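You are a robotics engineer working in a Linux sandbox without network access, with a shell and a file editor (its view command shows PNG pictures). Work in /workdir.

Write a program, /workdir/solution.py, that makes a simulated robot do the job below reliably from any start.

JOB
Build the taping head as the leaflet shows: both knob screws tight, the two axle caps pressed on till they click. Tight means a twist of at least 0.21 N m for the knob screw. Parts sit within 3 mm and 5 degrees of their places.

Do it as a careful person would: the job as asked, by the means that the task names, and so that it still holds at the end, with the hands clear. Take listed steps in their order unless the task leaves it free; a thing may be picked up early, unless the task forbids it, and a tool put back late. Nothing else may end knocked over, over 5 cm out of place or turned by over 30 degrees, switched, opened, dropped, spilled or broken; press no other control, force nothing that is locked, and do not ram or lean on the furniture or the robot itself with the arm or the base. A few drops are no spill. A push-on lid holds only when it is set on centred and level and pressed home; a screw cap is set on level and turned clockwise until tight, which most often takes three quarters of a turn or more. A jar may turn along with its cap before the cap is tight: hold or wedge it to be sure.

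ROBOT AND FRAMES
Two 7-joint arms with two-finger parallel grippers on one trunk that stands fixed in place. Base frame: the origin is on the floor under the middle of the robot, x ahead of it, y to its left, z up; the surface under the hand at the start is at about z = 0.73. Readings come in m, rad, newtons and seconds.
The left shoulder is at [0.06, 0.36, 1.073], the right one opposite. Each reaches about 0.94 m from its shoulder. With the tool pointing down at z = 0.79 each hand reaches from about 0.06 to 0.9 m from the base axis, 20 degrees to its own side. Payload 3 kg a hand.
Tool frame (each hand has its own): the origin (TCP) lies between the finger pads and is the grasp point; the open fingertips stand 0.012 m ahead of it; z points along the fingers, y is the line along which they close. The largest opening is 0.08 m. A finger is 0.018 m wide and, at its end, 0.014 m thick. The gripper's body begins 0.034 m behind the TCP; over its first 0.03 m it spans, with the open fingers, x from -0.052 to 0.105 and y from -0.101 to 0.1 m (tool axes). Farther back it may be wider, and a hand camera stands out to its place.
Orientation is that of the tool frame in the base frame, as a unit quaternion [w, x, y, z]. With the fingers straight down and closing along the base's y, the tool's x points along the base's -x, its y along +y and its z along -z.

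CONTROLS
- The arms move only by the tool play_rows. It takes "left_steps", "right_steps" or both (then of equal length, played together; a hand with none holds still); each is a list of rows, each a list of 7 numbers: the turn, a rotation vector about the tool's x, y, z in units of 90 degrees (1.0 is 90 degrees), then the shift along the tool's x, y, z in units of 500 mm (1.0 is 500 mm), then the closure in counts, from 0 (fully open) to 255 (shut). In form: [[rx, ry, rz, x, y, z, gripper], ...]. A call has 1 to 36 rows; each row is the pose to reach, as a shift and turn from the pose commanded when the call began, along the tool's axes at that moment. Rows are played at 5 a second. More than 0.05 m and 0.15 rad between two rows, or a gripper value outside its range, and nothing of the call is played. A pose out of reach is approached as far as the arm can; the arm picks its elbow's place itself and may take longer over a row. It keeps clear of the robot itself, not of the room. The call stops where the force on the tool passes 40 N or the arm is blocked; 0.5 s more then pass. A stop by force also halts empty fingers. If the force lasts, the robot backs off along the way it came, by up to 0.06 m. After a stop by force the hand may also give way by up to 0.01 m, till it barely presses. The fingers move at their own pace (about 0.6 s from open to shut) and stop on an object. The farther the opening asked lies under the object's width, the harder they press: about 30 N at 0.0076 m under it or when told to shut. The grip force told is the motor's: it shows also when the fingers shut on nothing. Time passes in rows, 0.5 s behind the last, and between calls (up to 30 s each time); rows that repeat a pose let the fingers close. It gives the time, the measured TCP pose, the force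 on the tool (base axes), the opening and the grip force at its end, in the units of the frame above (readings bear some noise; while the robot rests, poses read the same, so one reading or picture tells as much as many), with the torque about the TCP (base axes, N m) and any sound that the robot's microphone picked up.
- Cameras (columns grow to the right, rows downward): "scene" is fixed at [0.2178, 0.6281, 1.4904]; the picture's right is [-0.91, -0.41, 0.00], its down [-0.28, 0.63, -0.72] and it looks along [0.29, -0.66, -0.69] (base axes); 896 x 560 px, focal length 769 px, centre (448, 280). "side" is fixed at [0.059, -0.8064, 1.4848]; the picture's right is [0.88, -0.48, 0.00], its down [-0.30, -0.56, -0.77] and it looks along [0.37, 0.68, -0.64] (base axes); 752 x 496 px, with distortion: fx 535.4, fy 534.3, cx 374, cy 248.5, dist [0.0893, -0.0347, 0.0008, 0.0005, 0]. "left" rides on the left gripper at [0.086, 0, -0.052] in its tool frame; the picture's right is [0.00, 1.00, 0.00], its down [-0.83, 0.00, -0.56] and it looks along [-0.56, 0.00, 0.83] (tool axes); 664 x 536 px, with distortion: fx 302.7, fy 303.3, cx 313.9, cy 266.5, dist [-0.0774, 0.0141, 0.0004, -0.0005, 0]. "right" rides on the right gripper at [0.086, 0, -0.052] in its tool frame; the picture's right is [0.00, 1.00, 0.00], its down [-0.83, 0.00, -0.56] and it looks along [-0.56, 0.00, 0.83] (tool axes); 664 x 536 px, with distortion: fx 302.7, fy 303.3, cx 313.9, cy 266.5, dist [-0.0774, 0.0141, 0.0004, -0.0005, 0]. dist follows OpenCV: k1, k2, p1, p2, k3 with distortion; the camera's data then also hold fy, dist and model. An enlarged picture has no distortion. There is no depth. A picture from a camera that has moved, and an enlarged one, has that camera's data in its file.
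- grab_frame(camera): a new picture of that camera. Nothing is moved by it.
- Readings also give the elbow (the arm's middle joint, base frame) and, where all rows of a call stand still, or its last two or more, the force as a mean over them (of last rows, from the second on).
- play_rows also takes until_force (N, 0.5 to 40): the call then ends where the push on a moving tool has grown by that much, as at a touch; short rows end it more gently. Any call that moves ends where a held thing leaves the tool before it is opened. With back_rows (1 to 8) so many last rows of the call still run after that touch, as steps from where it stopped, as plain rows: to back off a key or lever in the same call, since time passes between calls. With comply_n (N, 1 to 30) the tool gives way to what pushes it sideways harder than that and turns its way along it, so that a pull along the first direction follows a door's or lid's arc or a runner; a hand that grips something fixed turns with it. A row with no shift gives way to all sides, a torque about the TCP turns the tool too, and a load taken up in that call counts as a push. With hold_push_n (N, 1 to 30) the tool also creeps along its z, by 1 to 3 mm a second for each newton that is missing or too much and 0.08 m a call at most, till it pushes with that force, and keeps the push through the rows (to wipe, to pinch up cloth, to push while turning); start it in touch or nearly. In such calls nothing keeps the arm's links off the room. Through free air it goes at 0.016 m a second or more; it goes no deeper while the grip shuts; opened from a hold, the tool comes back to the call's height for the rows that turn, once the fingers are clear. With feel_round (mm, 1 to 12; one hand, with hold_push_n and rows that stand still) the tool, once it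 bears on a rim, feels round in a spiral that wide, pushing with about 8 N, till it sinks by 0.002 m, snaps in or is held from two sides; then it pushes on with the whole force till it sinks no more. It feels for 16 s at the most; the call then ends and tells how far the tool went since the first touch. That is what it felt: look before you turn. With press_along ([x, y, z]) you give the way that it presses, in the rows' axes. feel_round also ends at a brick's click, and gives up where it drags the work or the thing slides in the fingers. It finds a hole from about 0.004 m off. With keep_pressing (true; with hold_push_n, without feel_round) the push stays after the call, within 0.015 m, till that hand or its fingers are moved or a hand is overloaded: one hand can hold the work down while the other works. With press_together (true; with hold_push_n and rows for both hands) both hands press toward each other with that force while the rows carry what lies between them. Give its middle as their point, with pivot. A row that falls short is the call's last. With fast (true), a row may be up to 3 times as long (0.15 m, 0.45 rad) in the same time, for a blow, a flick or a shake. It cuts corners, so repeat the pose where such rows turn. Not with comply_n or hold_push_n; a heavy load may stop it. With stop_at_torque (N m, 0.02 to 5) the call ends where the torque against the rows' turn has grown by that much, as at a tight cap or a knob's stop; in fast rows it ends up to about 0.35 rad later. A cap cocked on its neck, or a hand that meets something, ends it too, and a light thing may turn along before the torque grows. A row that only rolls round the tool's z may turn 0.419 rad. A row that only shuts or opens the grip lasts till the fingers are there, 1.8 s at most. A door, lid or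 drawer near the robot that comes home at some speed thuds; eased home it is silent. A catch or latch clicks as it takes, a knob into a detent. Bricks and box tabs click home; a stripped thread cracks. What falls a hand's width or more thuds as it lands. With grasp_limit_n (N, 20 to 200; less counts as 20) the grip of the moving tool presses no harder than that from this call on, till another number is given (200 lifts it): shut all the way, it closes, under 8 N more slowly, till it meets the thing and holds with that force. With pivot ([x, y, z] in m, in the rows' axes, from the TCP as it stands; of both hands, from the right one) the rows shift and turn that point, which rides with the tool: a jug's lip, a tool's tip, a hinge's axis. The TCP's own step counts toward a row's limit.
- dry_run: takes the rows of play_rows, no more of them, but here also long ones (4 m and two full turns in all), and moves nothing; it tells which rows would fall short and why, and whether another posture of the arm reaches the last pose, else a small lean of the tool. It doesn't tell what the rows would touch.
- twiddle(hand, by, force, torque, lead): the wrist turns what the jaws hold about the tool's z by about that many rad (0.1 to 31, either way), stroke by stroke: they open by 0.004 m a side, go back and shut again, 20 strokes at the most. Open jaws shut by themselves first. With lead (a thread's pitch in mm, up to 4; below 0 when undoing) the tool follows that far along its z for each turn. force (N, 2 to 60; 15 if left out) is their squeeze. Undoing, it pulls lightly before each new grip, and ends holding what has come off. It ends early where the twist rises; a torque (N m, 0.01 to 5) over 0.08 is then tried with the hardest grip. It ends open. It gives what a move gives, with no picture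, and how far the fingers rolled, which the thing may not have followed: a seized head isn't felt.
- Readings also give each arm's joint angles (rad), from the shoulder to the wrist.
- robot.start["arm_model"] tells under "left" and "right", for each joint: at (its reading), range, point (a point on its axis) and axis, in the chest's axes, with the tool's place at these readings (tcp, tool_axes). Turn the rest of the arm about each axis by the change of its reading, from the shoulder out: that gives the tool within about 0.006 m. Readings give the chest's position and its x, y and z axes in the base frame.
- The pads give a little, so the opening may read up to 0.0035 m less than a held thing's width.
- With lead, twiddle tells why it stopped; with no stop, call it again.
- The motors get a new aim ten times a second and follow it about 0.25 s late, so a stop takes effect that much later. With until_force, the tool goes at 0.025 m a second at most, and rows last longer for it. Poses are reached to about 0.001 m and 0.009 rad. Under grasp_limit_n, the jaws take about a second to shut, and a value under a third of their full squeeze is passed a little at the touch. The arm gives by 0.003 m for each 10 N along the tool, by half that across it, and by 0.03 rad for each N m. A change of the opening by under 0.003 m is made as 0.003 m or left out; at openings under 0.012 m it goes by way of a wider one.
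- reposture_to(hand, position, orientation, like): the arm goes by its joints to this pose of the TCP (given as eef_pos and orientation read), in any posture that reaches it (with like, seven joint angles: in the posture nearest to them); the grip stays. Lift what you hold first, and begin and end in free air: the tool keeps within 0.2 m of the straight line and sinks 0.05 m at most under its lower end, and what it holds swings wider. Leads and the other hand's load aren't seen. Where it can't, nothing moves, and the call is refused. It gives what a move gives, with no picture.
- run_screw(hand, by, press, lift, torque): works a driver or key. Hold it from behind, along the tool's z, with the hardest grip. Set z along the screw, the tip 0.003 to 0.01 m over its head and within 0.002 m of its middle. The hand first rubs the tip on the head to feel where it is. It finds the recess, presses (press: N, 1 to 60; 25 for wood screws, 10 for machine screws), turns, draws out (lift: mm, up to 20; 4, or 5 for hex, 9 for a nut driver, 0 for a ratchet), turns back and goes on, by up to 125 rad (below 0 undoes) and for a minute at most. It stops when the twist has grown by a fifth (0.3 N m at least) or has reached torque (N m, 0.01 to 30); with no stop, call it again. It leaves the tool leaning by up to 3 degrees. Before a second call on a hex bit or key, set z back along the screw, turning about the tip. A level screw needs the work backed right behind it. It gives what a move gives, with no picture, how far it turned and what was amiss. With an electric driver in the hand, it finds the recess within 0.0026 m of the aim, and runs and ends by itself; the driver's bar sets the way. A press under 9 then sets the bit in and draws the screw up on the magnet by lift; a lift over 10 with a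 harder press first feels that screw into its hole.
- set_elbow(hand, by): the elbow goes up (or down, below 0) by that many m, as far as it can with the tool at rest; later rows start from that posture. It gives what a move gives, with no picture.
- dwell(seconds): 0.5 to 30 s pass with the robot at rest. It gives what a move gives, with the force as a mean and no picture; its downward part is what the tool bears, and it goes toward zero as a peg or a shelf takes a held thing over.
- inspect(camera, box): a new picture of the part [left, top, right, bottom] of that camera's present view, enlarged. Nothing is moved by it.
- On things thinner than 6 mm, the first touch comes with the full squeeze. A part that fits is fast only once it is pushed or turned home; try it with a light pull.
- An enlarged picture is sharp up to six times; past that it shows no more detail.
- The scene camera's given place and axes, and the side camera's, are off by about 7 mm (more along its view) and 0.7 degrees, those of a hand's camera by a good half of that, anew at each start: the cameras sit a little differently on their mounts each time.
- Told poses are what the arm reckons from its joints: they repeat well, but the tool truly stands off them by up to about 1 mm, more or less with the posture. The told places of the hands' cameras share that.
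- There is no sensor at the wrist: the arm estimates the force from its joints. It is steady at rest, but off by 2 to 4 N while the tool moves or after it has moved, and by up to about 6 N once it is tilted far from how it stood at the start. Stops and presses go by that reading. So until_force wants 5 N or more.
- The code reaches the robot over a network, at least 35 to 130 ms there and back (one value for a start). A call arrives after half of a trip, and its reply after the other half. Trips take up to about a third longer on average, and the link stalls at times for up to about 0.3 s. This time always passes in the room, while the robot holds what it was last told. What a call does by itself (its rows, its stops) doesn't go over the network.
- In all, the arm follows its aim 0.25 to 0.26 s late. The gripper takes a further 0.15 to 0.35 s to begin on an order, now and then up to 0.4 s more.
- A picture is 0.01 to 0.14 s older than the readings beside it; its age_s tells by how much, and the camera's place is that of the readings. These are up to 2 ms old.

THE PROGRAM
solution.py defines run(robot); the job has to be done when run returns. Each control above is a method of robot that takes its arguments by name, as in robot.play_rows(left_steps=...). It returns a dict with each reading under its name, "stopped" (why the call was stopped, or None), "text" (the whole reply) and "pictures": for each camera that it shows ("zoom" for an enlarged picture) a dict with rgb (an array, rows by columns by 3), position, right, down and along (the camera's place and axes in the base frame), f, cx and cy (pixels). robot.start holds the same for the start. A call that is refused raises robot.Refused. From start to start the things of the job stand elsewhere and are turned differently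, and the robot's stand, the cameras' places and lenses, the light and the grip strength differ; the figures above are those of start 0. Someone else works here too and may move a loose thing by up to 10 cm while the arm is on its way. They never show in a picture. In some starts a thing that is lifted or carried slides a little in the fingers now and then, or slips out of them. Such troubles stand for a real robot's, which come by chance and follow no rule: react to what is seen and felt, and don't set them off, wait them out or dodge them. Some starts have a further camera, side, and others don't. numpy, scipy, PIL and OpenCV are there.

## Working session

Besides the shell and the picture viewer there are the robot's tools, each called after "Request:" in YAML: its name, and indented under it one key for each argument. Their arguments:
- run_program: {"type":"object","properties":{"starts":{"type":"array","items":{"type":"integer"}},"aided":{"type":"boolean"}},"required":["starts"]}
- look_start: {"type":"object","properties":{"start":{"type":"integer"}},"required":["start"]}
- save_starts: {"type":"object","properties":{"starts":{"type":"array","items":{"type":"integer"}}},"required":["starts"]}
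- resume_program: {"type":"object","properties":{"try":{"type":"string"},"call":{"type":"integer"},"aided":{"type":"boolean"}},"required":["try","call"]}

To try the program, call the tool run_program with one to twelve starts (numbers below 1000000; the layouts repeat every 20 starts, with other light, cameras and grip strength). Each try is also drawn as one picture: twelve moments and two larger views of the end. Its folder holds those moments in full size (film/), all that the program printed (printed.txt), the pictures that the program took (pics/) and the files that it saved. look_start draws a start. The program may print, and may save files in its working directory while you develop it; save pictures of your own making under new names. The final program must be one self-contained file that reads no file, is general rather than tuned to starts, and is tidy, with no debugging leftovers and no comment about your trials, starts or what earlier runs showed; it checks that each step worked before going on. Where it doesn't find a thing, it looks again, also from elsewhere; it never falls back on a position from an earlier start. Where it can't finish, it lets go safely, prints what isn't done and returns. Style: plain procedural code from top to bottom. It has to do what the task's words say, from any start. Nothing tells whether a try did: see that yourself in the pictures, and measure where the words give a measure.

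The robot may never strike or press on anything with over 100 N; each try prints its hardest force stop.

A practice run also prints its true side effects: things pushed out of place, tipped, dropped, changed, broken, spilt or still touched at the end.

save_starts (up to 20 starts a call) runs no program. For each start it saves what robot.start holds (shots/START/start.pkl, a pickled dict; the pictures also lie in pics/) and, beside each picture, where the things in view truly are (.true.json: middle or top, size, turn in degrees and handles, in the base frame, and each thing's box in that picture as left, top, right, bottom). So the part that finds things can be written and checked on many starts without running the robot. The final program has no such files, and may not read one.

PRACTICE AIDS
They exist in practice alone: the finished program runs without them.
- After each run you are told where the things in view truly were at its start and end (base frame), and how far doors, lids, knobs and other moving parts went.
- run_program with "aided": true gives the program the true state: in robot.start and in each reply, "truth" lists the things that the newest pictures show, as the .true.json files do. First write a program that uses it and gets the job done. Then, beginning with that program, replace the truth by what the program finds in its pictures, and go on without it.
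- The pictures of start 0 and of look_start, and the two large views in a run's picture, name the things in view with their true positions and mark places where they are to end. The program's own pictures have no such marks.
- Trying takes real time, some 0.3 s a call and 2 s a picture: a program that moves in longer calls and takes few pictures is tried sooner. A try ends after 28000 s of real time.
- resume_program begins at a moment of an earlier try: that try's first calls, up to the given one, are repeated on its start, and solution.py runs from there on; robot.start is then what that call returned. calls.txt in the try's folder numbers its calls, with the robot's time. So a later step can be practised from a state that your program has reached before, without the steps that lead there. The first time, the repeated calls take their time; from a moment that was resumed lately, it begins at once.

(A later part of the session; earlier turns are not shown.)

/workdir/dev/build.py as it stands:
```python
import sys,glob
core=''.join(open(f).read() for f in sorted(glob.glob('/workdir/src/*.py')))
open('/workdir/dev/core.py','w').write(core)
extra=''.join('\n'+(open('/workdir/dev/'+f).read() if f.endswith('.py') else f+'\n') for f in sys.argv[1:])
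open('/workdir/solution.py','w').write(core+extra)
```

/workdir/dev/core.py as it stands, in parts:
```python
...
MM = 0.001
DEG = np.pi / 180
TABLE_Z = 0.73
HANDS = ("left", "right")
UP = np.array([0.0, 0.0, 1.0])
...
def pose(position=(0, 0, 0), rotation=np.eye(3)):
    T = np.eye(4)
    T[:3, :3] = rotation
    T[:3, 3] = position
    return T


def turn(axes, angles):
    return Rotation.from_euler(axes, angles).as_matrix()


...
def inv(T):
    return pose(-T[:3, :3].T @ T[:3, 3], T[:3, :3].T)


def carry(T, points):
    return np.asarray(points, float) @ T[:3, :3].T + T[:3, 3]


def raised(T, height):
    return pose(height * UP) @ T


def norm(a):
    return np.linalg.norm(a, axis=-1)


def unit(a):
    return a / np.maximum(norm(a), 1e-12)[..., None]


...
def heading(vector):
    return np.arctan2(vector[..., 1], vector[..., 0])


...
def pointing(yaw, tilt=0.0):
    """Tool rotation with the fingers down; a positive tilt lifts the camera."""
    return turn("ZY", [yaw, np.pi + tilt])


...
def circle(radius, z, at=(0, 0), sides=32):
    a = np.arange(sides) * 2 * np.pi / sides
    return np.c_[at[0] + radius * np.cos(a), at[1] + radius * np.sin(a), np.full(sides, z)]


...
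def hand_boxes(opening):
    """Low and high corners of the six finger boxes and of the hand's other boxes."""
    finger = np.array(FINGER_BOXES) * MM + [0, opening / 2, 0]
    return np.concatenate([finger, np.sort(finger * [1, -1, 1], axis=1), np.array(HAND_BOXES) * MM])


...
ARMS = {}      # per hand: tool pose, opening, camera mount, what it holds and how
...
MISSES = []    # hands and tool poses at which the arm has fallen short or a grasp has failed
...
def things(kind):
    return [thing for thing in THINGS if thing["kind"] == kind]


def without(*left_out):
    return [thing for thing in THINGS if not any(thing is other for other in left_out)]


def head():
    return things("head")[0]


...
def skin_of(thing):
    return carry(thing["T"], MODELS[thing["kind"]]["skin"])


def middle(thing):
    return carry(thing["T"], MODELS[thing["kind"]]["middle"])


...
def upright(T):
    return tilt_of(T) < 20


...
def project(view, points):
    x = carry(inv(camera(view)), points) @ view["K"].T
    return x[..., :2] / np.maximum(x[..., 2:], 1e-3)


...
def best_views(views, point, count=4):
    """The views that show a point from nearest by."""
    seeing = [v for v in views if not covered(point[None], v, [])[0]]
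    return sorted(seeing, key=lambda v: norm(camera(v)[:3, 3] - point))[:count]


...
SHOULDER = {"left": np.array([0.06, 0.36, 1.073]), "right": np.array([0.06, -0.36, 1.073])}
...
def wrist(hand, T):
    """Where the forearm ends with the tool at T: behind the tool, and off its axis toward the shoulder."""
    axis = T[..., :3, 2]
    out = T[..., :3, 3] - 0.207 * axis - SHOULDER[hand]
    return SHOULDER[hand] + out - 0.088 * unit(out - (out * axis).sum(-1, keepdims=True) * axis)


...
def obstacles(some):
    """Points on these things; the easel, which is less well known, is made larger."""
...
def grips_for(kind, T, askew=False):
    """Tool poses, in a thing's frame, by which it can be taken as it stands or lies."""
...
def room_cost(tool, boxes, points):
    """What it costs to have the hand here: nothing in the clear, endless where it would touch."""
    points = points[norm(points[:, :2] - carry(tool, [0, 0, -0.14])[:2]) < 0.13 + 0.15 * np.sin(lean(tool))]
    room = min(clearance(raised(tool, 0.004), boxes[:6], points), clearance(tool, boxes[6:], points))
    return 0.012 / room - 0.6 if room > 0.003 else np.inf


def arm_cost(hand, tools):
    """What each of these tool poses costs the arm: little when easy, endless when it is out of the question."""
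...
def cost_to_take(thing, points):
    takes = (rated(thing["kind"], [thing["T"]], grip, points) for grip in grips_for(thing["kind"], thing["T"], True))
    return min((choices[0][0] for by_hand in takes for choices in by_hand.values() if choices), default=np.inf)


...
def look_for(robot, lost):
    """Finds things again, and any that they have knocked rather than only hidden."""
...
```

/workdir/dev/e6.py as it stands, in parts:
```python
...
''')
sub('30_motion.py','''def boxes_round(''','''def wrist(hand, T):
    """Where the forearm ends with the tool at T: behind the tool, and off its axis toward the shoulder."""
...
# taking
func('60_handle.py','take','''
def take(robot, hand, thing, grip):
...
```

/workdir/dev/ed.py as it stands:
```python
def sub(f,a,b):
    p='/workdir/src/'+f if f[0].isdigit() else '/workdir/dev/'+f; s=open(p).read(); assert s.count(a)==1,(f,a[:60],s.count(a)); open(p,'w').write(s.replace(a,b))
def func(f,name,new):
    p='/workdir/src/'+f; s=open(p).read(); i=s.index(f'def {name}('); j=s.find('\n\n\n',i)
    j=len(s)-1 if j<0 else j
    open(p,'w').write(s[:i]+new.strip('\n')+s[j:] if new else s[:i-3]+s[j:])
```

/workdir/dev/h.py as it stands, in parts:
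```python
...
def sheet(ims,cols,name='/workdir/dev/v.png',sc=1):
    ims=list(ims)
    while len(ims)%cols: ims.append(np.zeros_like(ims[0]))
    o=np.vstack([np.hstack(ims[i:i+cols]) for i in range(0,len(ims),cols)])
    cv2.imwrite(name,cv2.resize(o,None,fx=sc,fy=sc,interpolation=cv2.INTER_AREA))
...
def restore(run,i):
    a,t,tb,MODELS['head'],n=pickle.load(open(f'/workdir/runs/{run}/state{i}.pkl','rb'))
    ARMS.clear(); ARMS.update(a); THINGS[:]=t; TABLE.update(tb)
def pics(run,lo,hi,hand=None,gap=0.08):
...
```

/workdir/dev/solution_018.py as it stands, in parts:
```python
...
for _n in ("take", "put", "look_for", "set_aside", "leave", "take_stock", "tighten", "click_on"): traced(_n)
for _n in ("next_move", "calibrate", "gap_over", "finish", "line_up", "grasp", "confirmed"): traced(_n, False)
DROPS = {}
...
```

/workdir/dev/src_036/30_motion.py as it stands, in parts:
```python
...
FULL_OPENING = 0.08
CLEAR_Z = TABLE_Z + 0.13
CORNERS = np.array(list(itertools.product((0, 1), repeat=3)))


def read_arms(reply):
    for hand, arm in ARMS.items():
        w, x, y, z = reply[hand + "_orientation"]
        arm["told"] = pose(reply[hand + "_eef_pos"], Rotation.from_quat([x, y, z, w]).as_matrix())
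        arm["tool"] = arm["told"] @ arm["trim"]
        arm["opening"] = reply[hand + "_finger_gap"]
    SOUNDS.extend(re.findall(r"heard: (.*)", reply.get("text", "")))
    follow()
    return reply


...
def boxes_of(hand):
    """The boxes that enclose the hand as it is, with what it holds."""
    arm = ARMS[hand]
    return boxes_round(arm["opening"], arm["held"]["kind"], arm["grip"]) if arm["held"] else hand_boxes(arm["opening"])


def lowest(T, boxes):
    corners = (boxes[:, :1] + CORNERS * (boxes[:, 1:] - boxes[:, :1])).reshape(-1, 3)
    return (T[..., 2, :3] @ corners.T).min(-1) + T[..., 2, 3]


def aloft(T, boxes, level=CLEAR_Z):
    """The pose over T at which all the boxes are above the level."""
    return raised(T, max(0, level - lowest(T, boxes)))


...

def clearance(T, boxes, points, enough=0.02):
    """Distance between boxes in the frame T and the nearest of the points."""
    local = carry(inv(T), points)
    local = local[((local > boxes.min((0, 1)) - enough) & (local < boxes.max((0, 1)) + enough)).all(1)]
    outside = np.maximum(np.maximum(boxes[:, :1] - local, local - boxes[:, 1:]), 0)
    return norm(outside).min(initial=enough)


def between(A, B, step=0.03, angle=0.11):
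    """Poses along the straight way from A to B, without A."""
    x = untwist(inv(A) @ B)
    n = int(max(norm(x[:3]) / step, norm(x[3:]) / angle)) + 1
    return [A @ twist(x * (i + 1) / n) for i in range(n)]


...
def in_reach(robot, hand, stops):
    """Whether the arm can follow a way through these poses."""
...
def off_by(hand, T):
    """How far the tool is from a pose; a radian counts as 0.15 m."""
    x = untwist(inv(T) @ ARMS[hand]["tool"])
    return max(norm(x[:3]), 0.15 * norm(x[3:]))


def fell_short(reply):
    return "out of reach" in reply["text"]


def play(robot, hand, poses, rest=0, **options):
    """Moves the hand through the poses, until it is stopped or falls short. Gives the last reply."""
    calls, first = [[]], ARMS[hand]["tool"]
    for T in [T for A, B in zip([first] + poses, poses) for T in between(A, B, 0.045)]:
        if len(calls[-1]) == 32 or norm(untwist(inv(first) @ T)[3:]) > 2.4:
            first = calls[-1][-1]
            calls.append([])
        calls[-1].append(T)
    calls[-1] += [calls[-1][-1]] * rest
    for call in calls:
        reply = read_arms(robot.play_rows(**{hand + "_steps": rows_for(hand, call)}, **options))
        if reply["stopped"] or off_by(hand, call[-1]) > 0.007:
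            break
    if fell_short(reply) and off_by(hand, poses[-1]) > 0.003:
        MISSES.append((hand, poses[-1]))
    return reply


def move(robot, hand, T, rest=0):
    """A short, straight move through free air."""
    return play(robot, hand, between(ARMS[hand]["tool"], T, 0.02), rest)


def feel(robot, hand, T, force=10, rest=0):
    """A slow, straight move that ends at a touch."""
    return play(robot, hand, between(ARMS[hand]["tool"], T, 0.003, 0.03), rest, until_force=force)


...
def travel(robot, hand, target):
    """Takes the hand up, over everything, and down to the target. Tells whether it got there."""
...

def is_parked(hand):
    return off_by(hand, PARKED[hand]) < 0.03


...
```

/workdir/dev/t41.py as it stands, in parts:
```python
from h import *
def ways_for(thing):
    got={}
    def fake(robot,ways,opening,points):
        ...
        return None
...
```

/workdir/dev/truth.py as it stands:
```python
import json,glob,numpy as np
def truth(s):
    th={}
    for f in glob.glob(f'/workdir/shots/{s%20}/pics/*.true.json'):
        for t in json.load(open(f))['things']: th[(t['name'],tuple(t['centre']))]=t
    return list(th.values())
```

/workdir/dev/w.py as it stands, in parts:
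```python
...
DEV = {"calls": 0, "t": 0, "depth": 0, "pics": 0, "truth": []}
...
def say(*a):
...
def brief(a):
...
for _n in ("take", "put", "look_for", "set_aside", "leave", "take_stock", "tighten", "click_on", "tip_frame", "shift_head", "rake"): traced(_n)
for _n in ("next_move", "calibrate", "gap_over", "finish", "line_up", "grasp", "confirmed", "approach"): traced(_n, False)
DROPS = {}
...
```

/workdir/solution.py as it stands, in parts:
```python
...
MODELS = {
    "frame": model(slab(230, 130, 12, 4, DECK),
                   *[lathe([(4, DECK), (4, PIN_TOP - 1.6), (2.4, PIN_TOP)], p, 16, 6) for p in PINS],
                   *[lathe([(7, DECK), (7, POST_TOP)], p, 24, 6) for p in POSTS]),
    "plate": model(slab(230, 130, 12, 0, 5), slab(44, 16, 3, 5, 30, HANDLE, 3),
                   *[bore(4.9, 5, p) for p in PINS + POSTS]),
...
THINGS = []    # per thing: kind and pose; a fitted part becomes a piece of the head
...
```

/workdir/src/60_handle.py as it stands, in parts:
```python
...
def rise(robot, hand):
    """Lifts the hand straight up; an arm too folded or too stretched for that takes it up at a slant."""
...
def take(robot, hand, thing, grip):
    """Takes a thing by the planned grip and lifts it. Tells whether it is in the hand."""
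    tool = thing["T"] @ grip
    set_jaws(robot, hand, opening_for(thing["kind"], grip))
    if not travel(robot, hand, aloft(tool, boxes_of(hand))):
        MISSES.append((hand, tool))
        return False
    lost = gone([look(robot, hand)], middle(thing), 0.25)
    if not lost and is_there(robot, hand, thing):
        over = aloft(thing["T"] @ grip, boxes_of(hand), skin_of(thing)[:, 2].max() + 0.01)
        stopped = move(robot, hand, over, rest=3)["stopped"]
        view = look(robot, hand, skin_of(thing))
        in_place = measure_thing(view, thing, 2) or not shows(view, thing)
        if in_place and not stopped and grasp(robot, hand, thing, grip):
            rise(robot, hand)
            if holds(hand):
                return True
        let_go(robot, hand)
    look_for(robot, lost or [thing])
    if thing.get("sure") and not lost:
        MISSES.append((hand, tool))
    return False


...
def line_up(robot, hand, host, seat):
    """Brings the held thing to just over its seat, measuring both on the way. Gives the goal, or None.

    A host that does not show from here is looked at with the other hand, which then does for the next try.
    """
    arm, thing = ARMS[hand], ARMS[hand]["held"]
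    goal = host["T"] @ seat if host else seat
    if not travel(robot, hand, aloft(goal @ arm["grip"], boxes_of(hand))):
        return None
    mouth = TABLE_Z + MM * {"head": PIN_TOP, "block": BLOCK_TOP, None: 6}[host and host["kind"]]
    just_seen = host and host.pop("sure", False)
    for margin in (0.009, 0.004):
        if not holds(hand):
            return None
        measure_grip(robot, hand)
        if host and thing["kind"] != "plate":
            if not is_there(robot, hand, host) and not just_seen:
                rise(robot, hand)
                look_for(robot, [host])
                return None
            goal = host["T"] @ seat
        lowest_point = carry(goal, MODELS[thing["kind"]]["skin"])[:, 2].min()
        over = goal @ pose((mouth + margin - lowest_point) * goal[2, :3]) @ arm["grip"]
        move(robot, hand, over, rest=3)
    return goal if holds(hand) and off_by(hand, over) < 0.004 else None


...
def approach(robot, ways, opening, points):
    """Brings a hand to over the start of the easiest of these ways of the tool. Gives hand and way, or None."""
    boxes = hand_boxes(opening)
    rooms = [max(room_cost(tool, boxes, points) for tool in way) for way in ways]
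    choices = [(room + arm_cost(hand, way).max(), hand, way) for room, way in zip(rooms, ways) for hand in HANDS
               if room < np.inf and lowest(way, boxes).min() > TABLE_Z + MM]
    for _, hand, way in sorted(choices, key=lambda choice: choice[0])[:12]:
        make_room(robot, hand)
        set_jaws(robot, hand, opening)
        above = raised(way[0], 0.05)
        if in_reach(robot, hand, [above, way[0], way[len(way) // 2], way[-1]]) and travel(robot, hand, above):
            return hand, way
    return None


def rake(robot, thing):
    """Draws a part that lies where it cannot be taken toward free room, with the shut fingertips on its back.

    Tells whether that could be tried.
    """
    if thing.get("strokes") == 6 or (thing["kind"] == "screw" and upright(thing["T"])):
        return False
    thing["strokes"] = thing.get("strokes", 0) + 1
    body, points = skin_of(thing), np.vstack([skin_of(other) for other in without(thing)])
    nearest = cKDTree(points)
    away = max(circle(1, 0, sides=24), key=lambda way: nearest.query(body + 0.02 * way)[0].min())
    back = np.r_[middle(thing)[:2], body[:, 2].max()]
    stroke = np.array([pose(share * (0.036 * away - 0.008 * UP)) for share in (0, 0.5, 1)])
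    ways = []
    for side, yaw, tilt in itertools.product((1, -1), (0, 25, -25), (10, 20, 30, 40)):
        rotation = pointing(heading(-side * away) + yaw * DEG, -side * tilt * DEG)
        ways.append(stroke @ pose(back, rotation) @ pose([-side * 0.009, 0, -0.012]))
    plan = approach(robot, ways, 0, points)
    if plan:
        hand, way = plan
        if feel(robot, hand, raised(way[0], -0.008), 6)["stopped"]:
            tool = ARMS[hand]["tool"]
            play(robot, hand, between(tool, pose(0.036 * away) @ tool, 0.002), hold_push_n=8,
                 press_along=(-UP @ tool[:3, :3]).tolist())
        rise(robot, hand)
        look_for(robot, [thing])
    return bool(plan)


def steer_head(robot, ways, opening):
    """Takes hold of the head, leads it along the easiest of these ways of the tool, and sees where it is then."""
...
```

Request:
run_program:
  starts: [163,164]
  aided: true

```text
start 163: the program ran to its end; ended at 702 s after 342 calls; force stops 0; side effects: none; picture: runs/038_start163/film.png
truly, at the start (base frame, m): head frame middle [0.65, -0.05, 0.778], turned -90.0 degrees; spacer sleeve middle [0.782, 0.264, 0.764], turned -68.0 degrees; spacer sleeve middle [0.728, 0.175, 0.764], turned 151.0 degrees; guide roller middle [0.639, 0.257, 0.763], turned 127.0 degrees; guide roller middle [0.534, 0.052, 0.763], turned -9.0 degrees; guide roller middle [0.581, 0.185, 0.763], turned -4.0 degrees; wiper roller middle [0.576, 0.109, 0.763], turned -162.0 degrees; press roller middle [0.553, 0.272, 0.758], turned -41.0 degrees; flanged bush middle [0.711, 0.392, 0.739], turned 153.0 degrees; flanged bush middle [0.63, 0.207, 0.739], turned -94.0 degrees; tape chute middle [0.68, 0.105, 0.763], turned 10.0 degrees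; cover plate middle [0.601, -0.327, 0.746], turned -90.0 degrees; knob screw middle [0.537, -0.046, 0.74], turned 179.0 degrees; knob screw middle [0.745, -0.118, 0.74], turned -90.0 degrees; axle cap middle [0.829, -0.217, 0.738], turned -50.0 degrees; axle cap middle [0.502, -0.315, 0.738], turned -44.0 degrees
truly, at the end (base frame, m): head frame middle [0.65, -0.05, 0.778], turned -90.0 degrees; spacer sleeve middle [0.782, 0.264, 0.764], turned -68.0 degrees; spacer sleeve middle [0.728, 0.175, 0.764], turned 151.0 degrees; guide roller middle [0.639, 0.257, 0.763], turned 127.0 degrees; guide roller middle [0.534, 0.052, 0.763], turned -9.0 degrees; guide roller middle [0.581, 0.185, 0.763], turned -4.0 degrees; wiper roller middle [0.576, 0.109, 0.763], turned -162.0 degrees; press roller middle [0.553, 0.272, 0.758], turned -41.0 degrees; flanged bush middle [0.711, 0.392, 0.739], turned 153.0 degrees; flanged bush middle [0.63, 0.207, 0.739], turned -94.0 degrees; tape chute middle [0.68, 0.105, 0.763], turned 10.0 degrees; cover plate middle [0.601, -0.327, 0.746], turned -90.0 degrees; knob screw middle [0.537, -0.046, 0.74], turned 179.0 degrees; knob screw middle [0.745, -0.118, 0.74], turned -90.0 degrees; axle cap middle [0.829, -0.217, 0.738], turned -50.0 degrees; axle cap middle [0.502, -0.315, 0.738], turned -44.0 degrees

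start 164: the program ran to its end; ended at 689 s after 338 calls; force stops 0; side effects: none; picture: runs/038_start164/film.png
truly, at the start (base frame, m): head frame middle [0.585, -0.044, 0.778], turned 82.0 degrees; spacer sleeve middle [0.529, 0.116, 0.764], turned 45.0 degrees; spacer sleeve middle [0.397, 0.322, 0.764], turned 113.0 degrees; guide roller middle [0.372, 0.223, 0.763], turned 67.0 degrees; guide roller middle [0.443, -0.155, 0.763], turned -118.0 degrees; guide roller middle [0.527, 0.185, 0.763], turned -168.0 degrees; wiper roller middle [0.608, 0.298, 0.763], turned 139.0 degrees; press roller middle [0.615, 0.217, 0.758], turned -106.0 degrees; flanged bush middle [0.461, 0.155, 0.739], turned -25.0 degrees; flanged bush middle [0.377, 0.108, 0.739], turned -78.0 degrees; tape chute middle [0.453, -0.022, 0.763], turned -51.0 degrees; cover plate middle [0.441, -0.349, 0.746], turned -89.0 degrees; knob screw middle [0.387, -0.168, 0.74], turned 58.0 degrees; knob screw middle [0.673, -0.372, 0.74], turned -39.0 degrees; axle cap middle [0.428, 0.052, 0.738], turned -136.0 degrees; axle cap middle [0.379, -0.056, 0.738], turned -148.0 degrees
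truly, at the end (base frame, m): head frame middle [0.585, -0.044, 0.778], turned 82.0 degrees; spacer sleeve middle [0.529, 0.116, 0.764], turned 45.0 degrees; spacer sleeve middle [0.397, 0.322, 0.764], turned 113.0 degrees; guide roller middle [0.372, 0.223, 0.763], turned 67.0 degrees; guide roller middle [0.443, -0.155, 0.763], turned -118.0 degrees; guide roller middle [0.527, 0.185, 0.763], turned -168.0 degrees; wiper roller middle [0.608, 0.298, 0.763], turned 139.0 degrees; press roller middle [0.615, 0.217, 0.758], turned -106.0 degrees; flanged bush middle [0.461, 0.155, 0.739], turned -25.0 degrees; flanged bush middle [0.377, 0.108, 0.739], turned -78.0 degrees; tape chute middle [0.453, -0.022, 0.763], turned -51.0 degrees; cover plate middle [0.441, -0.349, 0.746], turned -89.0 degrees; knob screw middle [0.387, -0.168, 0.74], turned 58.0 degrees; knob screw middle [0.673, -0.372, 0.74], turned -39.0 degrees; axle cap middle [0.428, 0.052, 0.738], turned -136.0 degrees; axle cap middle [0.379, -0.056, 0.738], turned -148.0 degrees
```

```bash
cd /workdir/dev; cat > t43.py <<'E'
from h import *
def fk(m,q):
    T=np.eye(4); P=[]; A=[]
    for p,a,at,x in zip(m['point'],m['axis'],m['at'],q):
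        p=np.array(p)+[0,0,1.073]; P.append(carry(T,p)); A.append(T[:3,:3]@a)
        T=T@pose(p,Rotation.from_rotvec(np.array(a)*(x-at)).as_matrix())@pose(-p)
    return np.array(P),np.array(A),carry(T,np.array(m['tcp'])+[0,0,1.073])
def load():
    for f in glob.glob('/workdir/runs/038*/sweep.pkl'):
        rec,M,ch=pickle.load(open(f,'rb'))
        for hand,T,q,E in rec:
            P,A,tcp=fk(M[hand],q); yield hand,T,np.array(q),P,A,tcp
if __name__=='__main__':
  for k,(hand,T,q,P,A,tcp) in enumerate(load()):
    S=SHOULDER[hand]; W=P[5]; u=unit(W-S); e=P[3]-S; e=unit(e-(e@u)*u); up=unit(UP-u[2]*u)
    sw=np.arctan2(e@np.cross(u,up),e@up)/DEG
    F=T[:3,3]-0.207*T[:3,2]; out=unit((F-S)*[1,1,0]); side=np.cross(UP,out)
    if k%2==0: print(hand[0],'z(out,side)',np.array([T[:3,2]@out,T[:3,2]@side]).round(2),'q5,6',q[4:6].round(1),'swivel %4.0f'%sw,'dW',((W-wrist(hand,T))*1000).round(),'W-F',round((W-F)[2]*1000),'b',A[5].round(1),'fk',round(norm(tcp-T[:3,3])*1000))
E
python t43.py
```

```text
l z(out,side) [0.14 0.9 ] q5,6 [0.  0.1] swivel   67 dW [-1. -0. -1.] W-F 5 b [0.4 0.  0.9] fk 0
l z(out,side) [-0.11 -0.7 ] q5,6 [0.9 1. ] swivel   -5 dW [ 26. -31.  33.] W-F 40 b [-0.7  0.4 -0.5] fk 1
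l z(out,side) [-0.25 -0.66] q5,6 [0.5 1.1] swivel  -20 dW [ -7. -20.  18.] W-F 34 b [ 0.1  0.8 -0.6] fk 1
l z(out,side) [-0.04 -0.43] q5,6 [0.5 0.7] swivel   -6 dW [-14. -25.  13.] W-F 15 b [ 0.3  0.9 -0.4] fk 0
l z(out,side) [-0.36 -0.23] q5,6 [0.4 1.3] swivel    9 dW [-19. -13.   5.] W-F 35 b [ 0.7  0.7 -0.2] fk 0
l z(out,side) [-0.2  -0.61] q5,6 [-0.6  0.9] swivel  -66 dW [-13.  26. -25.] W-F -13 b [-0.1  0.8 -0.6] fk 1
l z(out,side) [ 0.29 -0.57] q5,6 [-0.5  0.3] swivel  -46 dW [ 22.  14. -17.] W-F -38 b [ 0.8  0.3 -0.5] fk 1
l z(out,side) [-0.07  0.64] q5,6 [0.7 1.2] swivel   75 dW [-14. -14. -17.] W-F -13 b [0.5 0.6 0.6] fk 0
l z(out,side) [ 0.1  -0.41] q5,6 [1.  0.7] swivel   12 dW [ -3. -54.  25.] W-F 16 b [-0.3  0.9 -0.4] fk 0
l z(out,side) [-0.83 -0.36] q5,6 [0.9 2.4] swivel   42 dW [ -1. -46.  19.] W-F 79 b [-0.1  1.  -0.1] fk 0
l z(out,side) [0.3 0.3] q5,6 [-0.5  0.2] swivel    9 dW [16. 29. 13.] W-F -13 b [0.6 0.7 0.4] fk 0
l z(out,side) [-0.13  0.7 ] q5,6 [ 2.8 -0.6] swivel   32 dW [ 101. -132.  -41.] W-F -34 b [-0.8 -0.1 -0.6] fk 0
l z(out,side) [-0.11  0.63] q5,6 [0.8 1.1] swivel   80 dW [-24. -22. -27.] W-F -20 b [0.4 0.7 0.6] fk 1
l z(out,side) [0.61 0.18] q5,6 [ 0.2 -0.4] swivel    9 dW [ -5. -16.  -3.] W-F -56 b [0.2 1.  0.1] fk 0
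l z(out,side) [-0.28 -0.31] q5,6 [1.2 1.8] swivel   70 dW [-29. -68.  14.] W-F 37 b [-0.  1. -0.] fk 1
l z(out,side) [-0.41  0.11] q5,6 [1.  1.7] swivel   78 dW [ 42. -49. -18.] W-F 18 b [-0.8  0.4  0.4] fk 0
l z(out,side) [-0.34  0.25] q5,6 [-0.3  1.1] swivel    0 dW [-6. 19.  5.] W-F 33 b [-0.2  1.   0.2] fk 0
l z(out,side) [-0.17  0.38] q5,6 [-0.5  0.9] swivel    2 dW [24. 17. 12.] W-F 24 b [0.9 0.4 0.3] fk 0
r z(out,side) [-0.05  0.7 ] q5,6 [-0.2  0.6] swivel   49 dW [-2. -7. -7.] W-F -5 b [0.1 0.7 0.7] fk 1
r z(out,side) [-0.45 -0.45] q5,6 [-0.7  1.4] swivel   17 dW [  9. -47.  20.] W-F 53 b [-0.4  0.9 -0.2] fk 0
r z(out,side) [-0.56  0.43] q5,6 [0.1 1.2] swivel   28 dW [3. 3. 2.] W-F 44 b [0.6 0.7 0.5] fk 0
r z(out,side) [ 0.23 -0.36] q5,6 [-1.2  0.8] swivel   24 dW [56. -4. 25.] W-F 6 b [-0.9 -0.3 -0.4] fk 1
r z(out,side) [-0.4  -0.13] q5,6 [-0.2  1.2] swivel    4 dW [  9. -10.   2.] W-F 37 b [-0.7  0.7 -0.1] fk 1
r z(out,side) [-0.27 -0.65] q5,6 [-0.8  1.1] swivel    1 dW [44. -6. 32.] W-F 50 b [-0.9 -0.2 -0.4] fk 1
r z(out,side) [ 0.74 -0.53] q5,6 [-2.4  0.6] swivel   -6 dW [ 54.  43. 102.] W-F 74 b [-0.3 -0.9 -0.3] fk 1
r z(out,side) [0.75 0.5 ] q5,6 [2.4 0.7] swivel   -2 dW [ 62. -25. 102.] W-F 73 b [ 0.5 -0.8  0.4] fk 1
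r z(out,side) [-0.76 -0.5 ] q5,6 [-0.5  1.6] swivel    1 dW [ 18. -41.  24.] W-F 77 b [-0.5  0.8 -0.2] fk 0
r z(out,side) [0.67 0.62] q5,6 [2.3 0.8] swivel    1 dW [ 57. -38.  90.] W-F 75 b [ 0.5 -0.8  0.3] fk 0
r z(out,side) [-0.78  0.47] q5,6 [0.1 1.8] swivel   36 dW [3. 4. 5.] W-F 57 b [0.5 0.6 0.6] fk 1
r z(out,side) [-0.27  0.65] q5,6 [-0.8  1.1] swivel   83 dW [-18. -34. -38.] W-F -21 b [0.  0.7 0.7] fk 0
r z(out,side) [-0.62 -0.32] q5,6 [-0.1  1.4] swivel  -16 dW [ -2. -10.   4.] W-F 54 b [ 0.2  0.9 -0.3] fk 1
r z(out,side) [ 0.32 -0.56] q5,6 [-1.7  1. ] swivel   30 dW [ 42. -50.  54.] W-F 30 b [-0.8  0.2 -0.5] fk 1
r z(out,side) [-0.45  0.47] q5,6 [1.  1.9] swivel  -34 dW [-14.  24.  14.] W-F 47 b [-0.3  0.9  0.4] fk 0
r z(out,side) [-0.13 -0.9 ] q5,6 [-0.7  0.8] swivel  -38 dW [24. -2. 35.] W-F 49 b [-0.7 -0.1 -0.7] fk 1
r z(out,side) [ 0.55 -0.72] q5,6 [-0.6 -0.6] swivel  -82 dW [21. -1. 43.] W-F 33 b [-0.5 -0.2 -0.8] fk 0
r z(out,side) [0.32 0.28] q5,6 [0.4 0.3] swivel    8 dW [-3. 26. 10.] W-F -18 b [0.  0.9 0.4] fk 1
r z(out,side) [-0.42  0.02] q5,6 [-0.7  1.4] swivel   46 dW [ 22. -45.  -7.] W-F 30 b [-0.6  0.7  0.2] fk 1
r z(out,side) [ 0.51 -0.39] q5,6 [-1.9  0.3] swivel    5 dW [ 84. -19.  71.] W-F 29 b [-0.7 -0.5 -0.6] fk 0
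l z(out,side) [ 0.01 -0.65] q5,6 [0.3 0.8] swivel  -27 dW [ -7. -11.  11.] W-F 9 b [ 0.3  0.7 -0.6] fk 1
l z(out,side) [-0.41  0.09] q5,6 [-1.   1.8] swivel  -79 dW [58. 56. -7.] W-F 29 b [ 0.9  0.3 -0.3] fk 1
l z(out,side) [0.55 0.32] q5,6 [-2.  1.] swivel  -54 dW [45. 59. 54.] W-F 9 b [0.8 0.2 0.6] fk 0
l z(out,side) [-0.12 -0.7 ] q5,6 [0.7 1. ] swivel  -14 dW [-14. -26.  26.] W-F 33 b [ 0.2  0.8 -0.6] fk 1
l z(out,side) [-0.57 -0.31] q5,6 [0.3 1.4] swivel   -1 dW [ -3. -24.   8.] W-F 54 b [ 0.   1.  -0.2] fk 0
l z(out,side) [0.64 0.05] q5,6 [-2.9  0.1] swivel   -2 dW [132.   3. 110.] W-F 54 b [ 0.1 -1.   0.2] fk 0
l z(out,side) [-0.81 -0.41] q5,6 [0.3 2.1] swivel  -18 dW [  0. -14.   9.] W-F 65 b [-0.1  0.9 -0.5] fk 1
l z(out,side) [-0.13 -0.7 ] q5,6 [-0.1  0.7] swivel  -50 dW [-2.  6. -7.] W-F 1 b [-0.2  0.7 -0.7] fk 0
l z(out,side) [-0.42 -0.01] q5,6 [-0.2  1.3] swivel  -12 dW [ 6. 11. -1.] W-F 37 b [ 0.5  0.8 -0.1] fk 0
l z(out,side) [-0.48 -0.43] q5,6 [0.7 1.5] swivel   15 dW [ -3. -40.  16.] W-F 53 b [-0.1  1.  -0.2] fk 0
l z(out,side) [0.26 0.59] q5,6 [-1.4  0.6] swivel   -4 dW [17. 61. 52.] W-F 32 b [0.6 0.6 0.5] fk 1
l z(out,side) [-0.32  0.28] q5,6 [-0.4  1.2] swivel   -7 dW [19. 17.  7.] W-F 33 b [0.8 0.5 0.2] fk 1
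l z(out,side) [0.39 0.58] q5,6 [0.1 0.5] swivel   44 dW [-5. -3. -4.] W-F -31 b [0.6 0.5 0.6] fk 1
l z(out,side) [0.18 0.62] q5,6 [0.2 0.2] swivel   41 dW [-10.  -5.  -8.] W-F -22 b [0.7 0.4 0.6] fk 0
l z(out,side) [ 0.5 -0.4] q5,6 [1.6 0.3] swivel   -3 dW [ 42. -65.  63.] W-F 23 b [-0.8  0.2 -0.6] fk 0
l z(out,side) [-0.28 -0.31] q5,6 [0.9 1.6] swivel   37 dW [-16. -36.  11.] W-F 34 b [ 0.2  1.  -0.2] fk 1
l z(out,side) [-0.61  0.37] q5,6 [0.3 1.4] swivel   46 dW [  8. -15. -10.] W-F 37 b [-0.5  0.7  0.6] fk 0
l z(out,side) [0.37 0.21] q5,6 [-0.3  0.2] swivel    8 dW [10. 16.  5.] W-F -27 b [0.6 0.8 0.3] fk 1
r z(out,side) [-0.64 -0.08] q5,6 [-0.1  1.5] swivel    0 dW [ 1. -7.  1.] W-F 57 b [-0.2  1.  -0.1] fk 1
r z(out,side) [-0.39  0.51] q5,6 [0.4 1.5] swivel    7 dW [-6. 18. 11.] W-F 39 b [-0.2  0.9  0.5] fk 0
r z(out,side) [ 0.09 -0.64] q5,6 [-1.1  0.9] swivel    6 dW [47. -7. 39.] W-F 32 b [-0.8 -0.2 -0.5] fk 1
r z(out,side) [-0.13 -0.89] q5,6 [-0.9  0.8] swivel  -32 dW [32.  7. 43.] W-F 57 b [-0.7 -0.3 -0.6] fk 1
r z(out,side) [-0.54  0.35] q5,6 [0.5 1.4] swivel  -10 dW [36. 19. 13.] W-F 55 b [0.9 0.3 0.1] fk 1
r z(out,side) [-0.64  0.1 ] q5,6 [0.2 1.5] swivel  -10 dW [-11.  16.   1.] W-F 57 b [-0.5  0.9 -0. ] fk 0
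r z(out,side) [-0.12 -0.4 ] q5,6 [-1.1  1.3] swivel   37 dW [  4. -60.  22.] W-F 31 b [-0.4  0.9 -0.2] fk 0
r z(out,side) [-0.4  -0.58] q5,6 [-1.1  1.8] swivel   42 dW [ 60. -15.  32.] W-F 59 b [-1.  -0.1 -0.2] fk 1
r z(out,side) [ 0.21 -0.37] q5,6 [-1.5  1.2] swivel   49 dW [ 15. -67.  32.] W-F 14 b [-0.6  0.7 -0.4] fk 0
r z(out,side) [ 0.68 -0.6 ] q5,6 [-2.4  1.2] swivel   50 dW [21. 21. 62.] W-F 35 b [-0.  -0.6 -0.8] fk 1
r z(out,side) [ 0.29 -0.31] q5,6 [-1.8  1.5] swivel   80 dW [ 46. -45.  29.] W-F 4 b [-0.9  0.3 -0.4] fk 1
r z(out,side) [0.44 0.48] q5,6 [-1.7  0.7] swivel   81 dW [ -7. -92. -22.] W-F -56 b [-0.4  0.9 -0.1] fk 0
r z(out,side) [-0.51  0.75] q5,6 [-0.3  1.5] swivel   75 dW [  1.  -8. -12.] W-F 16 b [-0.1  0.4  0.9] fk 1
r z(out,side) [-0.6   0.68] q5,6 [0.3 1.5] swivel   34 dW [-5. 13. 17.] W-F 51 b [-0.2  0.7  0.7] fk 1
r z(out,side) [-0.06 -0.42] q5,6 [0.2 0.7] swivel  -32 dW [-4.  9. -5.] W-F -2 b [-0.4  0.8 -0.4] fk 1
r z(out,side) [0.38 0.52] q5,6 [0.9 0.2] swivel   20 dW [ 5. 44. 36.] W-F 8 b [0.4 0.7 0.6] fk 1
r z(out,side) [-0.03  0.64] q5,6 [1.5 1.6] swivel  -47 dW [ 2. 52. 38.] W-F 39 b [0.4 0.8 0.5] fk 1
r z(out,side) [ 0.62 -0.33] q5,6 [1.8 0.4] swivel  -62 dW [-48.  88.  -2.] W-F -52 b [-0.   0.9  0.4] fk 1
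r z(out,side) [-0.33  0.84] q5,6 [1.4 1.9] swivel  -37 dW [40. 27. 49.] W-F 69 b [0.8 0.3 0.4] fk 1
r z(out,side) [ 0.57 -0.71] q5,6 [-2.1  0.8] swivel   -2 dW [21. 60. 84.] W-F 72 b [ 0.1 -0.9 -0.4] fk 1
r z(out,side) [-0.04  0.42] q5,6 [0.1 0.6] swivel   22 dW [-3.  5.  3.] W-F 4 b [-0.4  0.8  0.4] fk 0
```

```bash
cd /workdir/dev; python build.py >/dev/null; cat > t44.py <<'E'
from t41 import *
for run,kind in (('037_start171','chute'),('037_start162','cap'),('037_start167','lower bush')):
    restore(run,99); t=things(kind)[0]; print(run,middle(t),'axis',t['T'][:3,2],'y',t['T'][:3,1])
    E=things('easel')[0]['T']; print(' foot',carry(E,[[-0.1465,-0.206,0],[-0.1465,0.206,0]]).round(3).tolist(),'head',head()['T'][:3,3],heading(head()['T'][:3,0])/DEG)
    print(' near',[(o['kind'],middle(o).round(3).tolist()) for o in without(t) if norm(middle(o)-middle(t))<0.22])
    print(' cost',cost_to_take(t,obstacles(without(t))),[ (o['kind'],cost_to_take(t,obstacles(without(t,o)))) for o in without(t) if o['kind'] in('head','easel','block')], len(grips_for(kind,t['T'],True)))
    r=ways_for(t); print(' rake',r['c'], 'away',(r['w'][0][-1]-r['w'][0][0])[:2,3]/0.036)
E
python t44.py; cd ../runs; ls 037_start171/o04[89]*chute* 037_start162/o08[23]*cap* 037_start167/o012*bush* | tr '\n' ' '
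```

```text
037_start171 [0.647 0.055 0.74 ] axis [-0.121 -0.993  0.011] y [-0.012  0.013  1.   ]
 foot [[0.701, -0.357, 0.738], [0.713, 0.055, 0.738]] head [ 0.503 -0.07   0.73 ] 90.06338073855633
 near [('head', [0.503, -0.07, 0.78]), ('sleeve', [0.673, 0.197, 0.764])]
 cost inf [('easel', np.float64(0.25964356065738287)), ('head', inf), ('block', inf)] 34
 rake [] away [-0.259  0.966]
037_start162 [ 0.616 -0.112  0.738] axis [-0. -0.  1.] y [-0.042  0.999  0.   ]
 foot [[0.603, -0.253, 0.738], [0.644, 0.157, 0.737]] head [ 0.4   -0.082  0.73 ] -86.24495345535846
 near [('easel', [0.701, -0.056, 0.861])]
 cost inf [('easel', np.float64(0.11135948584699955)), ('head', inf), ('block', inf)] 9
 rake [] away [-0.966  0.259]
037_start167 [ 0.657 -0.105  0.739] axis [-0.  0.  1.] y [-0.102  0.995 -0.   ]
 foot [[0.71, -0.28, 0.737], [0.644, 0.126, 0.737]] head [ 0.49  -0.041  0.73 ] -18.08865950455037
 near [('easel', [0.754, -0.064, 0.861]), ('head', [0.49, -0.041, 0.78]), ('screw', [0.593, -0.286, 0.74]), ('cap', [0.584, -0.202, 0.738])]
 cost inf [('easel', np.float64(0.1007750669833205)), ('head', np.float64(4.169634728213753)), ('block', inf)] 9
 rake [] away [-1.  0.]
037_start162/o0828_cap.jpg 037_start162/o0835_cap.jpg 037_start162/o0837_cap.jpg 037_start167/o0125_lowerbush.jpg 037_start171/o0486_chute.jpg 
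```

```bash
cd /workdir/dev; cat > t45.py <<'E'
from h import *
ims=[]
for run in ('037_start171','037_start162','037_start167'):
    restore(run,99); e=things('easel')[0]
    W=pics(run,0,2000); W=[v for v in W if v['n']>60]
    k={'037_start171':'chute','037_start162':'cap','037_start167':'lower bush'}[run]
    for v in best_views(W[-6:],middle(things(k)[0]),1):
        im=np.clip(v['image'][:,:,::-1],0,255).astype(np.uint8).copy()
        pts=carry(e['T'],np.array([[-146.5,y,0] for y in range(-206,207,6)]+[[x,y,0] for y in(-206,206) for x in range(-146,146,6)])*MM)
        for u in project(v,pts): cv2.circle(im,(int(u[0]),int(u[1])),1,(255,0,255),-1)
        ims.append(im)
sheet(ims,3,sc=0.85)
E
python t45.py
```

```text
(no output)
```

View /workdir/dev/v.png

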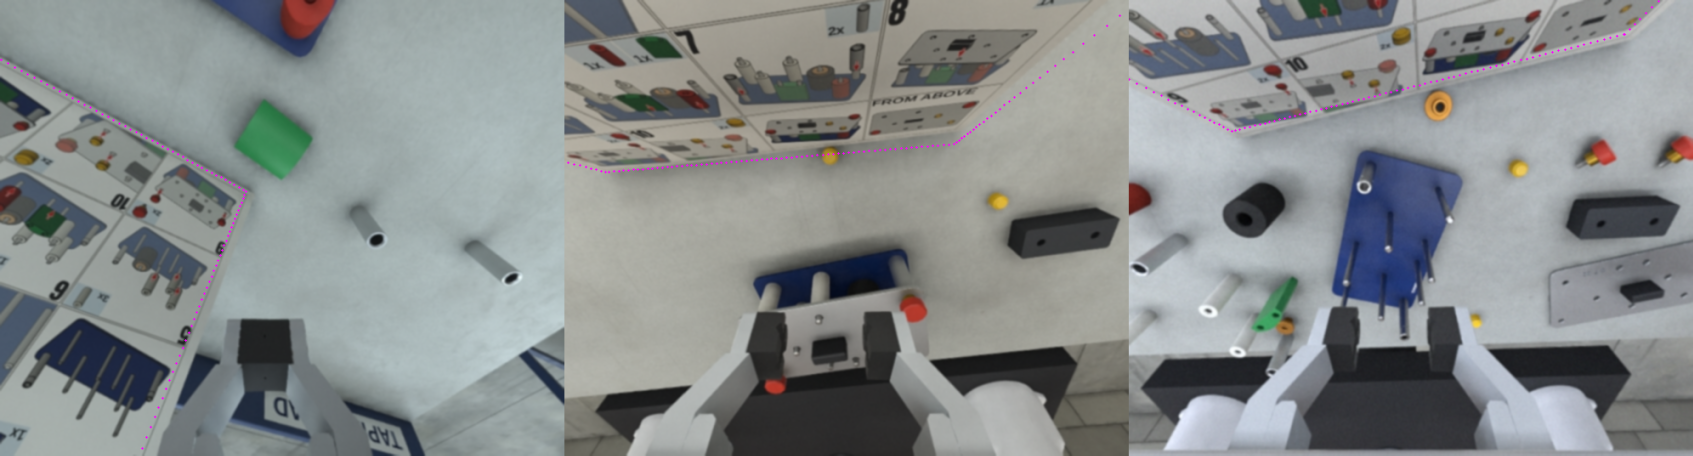

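```bash
cd /workdir/dev; python - <<'E'
from ed import *
sub('30_motion.py','''        arm["opening"] = reply[hand + "_finger_gap"]
''','''        arm["opening"] = reply[hand + "_finger_gap"]
        arm["elbow"], arm["roll"] = np.array(reply[hand + "_elbow"]), reply[hand + "_joint angles"][6]
''')
sub('30_motion.py','''def clearance(T, boxes''','''def forearm_gap(hand, T):
    """How far wrist and forearm, in their present posture, would stay from everything with the tool shifted to T."""
    arm = ARMS[hand]
    axes = arm["tool"] @ pose([0, 0, -0.207], turn("z", arm["roll"]))
    end, aside = carry(axes, [0.088, 0, 0]), axes[:3, 1]
    centres = end + FOREARM[:, :1] * (arm["elbow"] - end) + FOREARM[:, 1:2] * aside + (T - arm["tool"])[:3, 3]
    nearest = cKDTree(obstacles(without(arm["held"]))).query(centres)[0]
    return (np.minimum(nearest, centres[:, 2] - TABLE_Z) - FOREARM[:, 2]).min()


def clearance(T, boxes''')
sub('30_motion.py','''CLEAR_Z = TABLE_Z + 0.13
''','''CLEAR_Z = TABLE_Z + 0.13
# Balls that fill the forearm: share of the way from the wrist to the elbow, offset along the wrist's axis, radius.
FOREARM = np.array([(0, 0, 0.06), (0, 0.08, 0.06), (0.18, 0.085, 0.04), (0.35, 0.07, 0.04), (0.55, 0, 0.06)])
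''')
sub('30_motion.py','''    if fell_short(reply) and off_by(hand, poses[-1]) > 0.003:
''','''    if is_blocked(reply) or (fell_short(reply) and off_by(hand, poses[-1]) > 0.003):
''')
sub('30_motion.py','''def play(robot''','''def is_blocked(reply):
    return "blocked" in (reply["stopped"] or "")


def play(robot''')
sub('30_motion.py','''def is_parked(hand):''','''def hover(robot, hand, T):
    """Takes the hand to over T. Tells whether the arm has room to go down there; the elbow is raised if that helps."""
    if travel(robot, hand, aloft(T, boxes_of(hand))):
        if forearm_gap(hand, T) < 0.04:
            read_arms(robot.set_elbow(hand=hand, by=0.3))
        if forearm_gap(hand, T) > 0.005:
            return True
    MISSES.append((hand, T))
    return False


def is_parked(hand):''')
sub('60_handle.py','''    if not travel(robot, hand, aloft(tool, boxes_of(hand))):
        MISSES.append((hand, tool))
        return False
''','''    if not hover(robot, hand, tool):
        return False
''')
sub('60_handle.py','''    if not travel(robot, hand, aloft(goal @ arm["grip"], boxes_of(hand))):
        return None
''','''    if not hover(robot, hand, goal @ arm["grip"]):
        return None
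''')
sub('60_handle.py','''        move(robot, hand, over, rest=3)
    return goal if''','''        if is_blocked(move(robot, hand, over, rest=3)):
            rise(robot, hand)
            return None
    return goal if''')
sub('60_handle.py','''        above = raised(way[0], 0.05)
        if in_reach(robot, hand, [above, way[0], way[len(way) // 2], way[-1]]) and travel(robot, hand, above):
            return hand, way
''','''        above = raised(way[0], 0.02)
        if in_reach(robot, hand, [above, way[0], way[len(way) // 2], way[-1]]) and hover(robot, hand, way[0]):
            move(robot, hand, above, rest=2)
            return hand, way
''')
func('60_handle.py','rake','''
def rake(robot, thing):
    """Draws a part that lies where it cannot be taken toward free room, with the shut fingertips on its back.

    Tells whether that could be tried.
    """
    if thing.get("strokes") == 6 or (thing["kind"] == "screw" and upright(thing["T"])):
        return False
    thing["strokes"] = thing.get("strokes", 0) + 1
    body, easel = skin_of(thing), things("easel")[0]
    easel["T"] = easel["T"] @ pose([0, 0, np.clip(carry(inv(easel["T"]), body)[:, 2].min(), -0.015, 0)])
    points = np.vstack([skin_of(other) for other in without(thing)])
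    back, nearest = np.r_[middle(thing)[:2], body[:, 2].max()], cKDTree(points)
    tools = [pose(back, pointing(yaw * DEG, -side * tilt * DEG)) @ pose([-side * 0.009, 0, -0.012])
             for side, yaw, tilt in itertools.product((1, -1), range(0, 360, 20), (10, 20, 30, 40))]
    for away in sorted(circle(1, 0, sides=12), key=lambda way: -nearest.query(body + 0.02 * way)[0].min())[:4]:
        stroke = np.array([pose(share * (0.036 * away - 0.008 * UP)) for share in (0, 0.5, 1)])
        plan = approach(robot, [stroke @ tool for tool in tools], 0, points)
        if plan:
            hand, way = plan
            touch = feel(robot, hand, raised(way[0], -0.008), 6)
            if touch["stopped"] and not is_blocked(touch):
                tool = ARMS[hand]["tool"]
                play(robot, hand, between(tool, pose(0.036 * away) @ tool, 0.002), hold_push_n=8,
                     press_along=(-UP @ tool[:3, :3]).tolist())
            rise(robot, hand)
            look_for(robot, [thing])
            return True
    return False
''')
E
python build.py; cat > t46.py <<'E'
from h import *
def fake(robot,ways,opening,points):
    boxes=hand_boxes(opening); t0=time.time()
    rooms=[max(room_cost(tool,boxes,points) for tool in way) for way in ways]
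    L=list(itertools.product((1,-1),range(0,360,20),(10,20,30,40)))
    ch=[(round(float(room+arm_cost(hand,way).max()),1),hand[0],L[i]) for i,(room,way) in enumerate(zip(rooms,ways)) for hand in HANDS if room<np.inf and lowest(way,boxes).min()>TABLE_Z+MM]
    print('  away',((ways[0][-1]-ways[0][0])[:2,3]/0.036).round(2),len(ch),sorted(ch)[:4],round(time.time()-t0,1))
core.approach=fake
for run,kind in (('037_start171','chute'),('037_start162','cap'),('037_start167','lower bush')):
    restore(run,99); t=things(kind)[0]; print(run); t.pop('strokes'); rake(None,t)
E
python t46.py
```

```text
037_start171
  away [0. 1.] 54 [(0.3, 'l', (-1, 200, 10)), (0.3, 'l', (1, 200, 10)), (0.5, 'l', (-1, 220, 10)), (0.6, 'l', (-1, 200, 20))] 0.2
  away [-0.5   0.87] 66 [(0.3, 'l', (-1, 200, 10)), (0.3, 'l', (1, 200, 10)), (0.4, 'l', (-1, 220, 10)), (0.5, 'l', (1, 220, 10))] 0.3
  away [-0.5  -0.87] 52 [(0.4, 'l', (-1, 220, 10)), (0.5, 'l', (1, 220, 10)), (0.6, 'l', (-1, 200, 10)), (0.6, 'r', (-1, 160, 10))] 0.3
  away [ 0. -1.] 58 [(0.3, 'l', (-1, 320, 10)), (0.5, 'l', (1, 320, 10)), (0.6, 'l', (-1, 220, 20)), (0.6, 'r', (-1, 140, 10))] 0.3
037_start162
  away [-1.  0.] 6 [(2.2, 'l', (-1, 180, 30)), (2.3, 'r', (-1, 160, 30)), (2.4, 'r', (-1, 180, 30)), (2.7, 'l', (-1, 160, 30))] 0.3
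  away [-0.87  0.5 ] 6 [(2.2, 'l', (-1, 180, 30)), (2.3, 'r', (-1, 160, 30)), (2.4, 'r', (-1, 180, 30)), (2.7, 'l', (-1, 160, 30))] 0.3
  away [-0.87 -0.5 ] 6 [(2.2, 'l', (-1, 180, 30)), (2.3, 'r', (-1, 160, 30)), (2.5, 'r', (-1, 180, 30)), (2.7, 'l', (-1, 160, 30))] 0.3
  away [-0.5   0.87] 18 [(2.2, 'l', (-1, 180, 30)), (2.3, 'r', (-1, 160, 30)), (2.4, 'r', (-1, 180, 30)), (2.5, 'l', (1, 0, 20))] 0.3
037_start167
  away [-1.  0.] 0 [] 0.3
  away [-0.87 -0.5 ] 0 [] 0.3
  away [-0.87  0.5 ] 0 [] 0.3
  away [-0.5  -0.87] 0 [] 0.3
```

```bash
cd /workdir/dev; python - <<'E'
from ed import *
sub('60_handle.py','''[stroke @ tool for tool in tools], 0, points)''','''[stroke @ tool for tool in tools if tool[:3, 2] @ away < 0.02], 0, points)''')
sub('w.py','''"confirmed", "approach"): traced''','''"confirmed"): traced''')
open('w.py','a').write('''
_approach = approach
def approach(robot, ways, opening, points):
    r = _approach(robot, ways, opening, points)
    say("approach", r and (r[0], brief(r[1][0]), "z", r[1][0][:3, 2].round(2), "d", (r[1][-1] - r[1][0])[:2, 3].round(3))); return r
_play = play
def play(robot, hand, poses, *a, **k):
    r = _play(robot, hand, poses, *a, **k)
    if things("easel"):
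        g = forearm_gap(hand, ARMS[hand]["tool"])
        if g < 0.025 or "leant" in r["text"]:
            say("FOREARM", hand, round(g, 3), "LEANT" * ("leant" in r["text"]), brief(ARMS[hand]["tool"]))
            if "leant" in r["text"]: pickle.dump((hand, ARMS, THINGS, MODELS["head"], r[hand + "_joint angles"]), open(f"leant{DEV['calls']}.pkl", "wb"))
    return r
_hover = hover
def hover(robot, hand, T):
    r = _hover(robot, hand, T); g = forearm_gap(hand, T)
    if not r or g < 0.04: say("HOVER", hand, r, round(g, 3), brief(T))
    return r
''')
E
awk 'length>120' ../src/*.py; python build.py w.py 'MAX_CALLS=1700
FOOT_DROPS=4'; python -c "import ast;ast.parse(open('../solution.py').read())"
```

```text
(no output)
```

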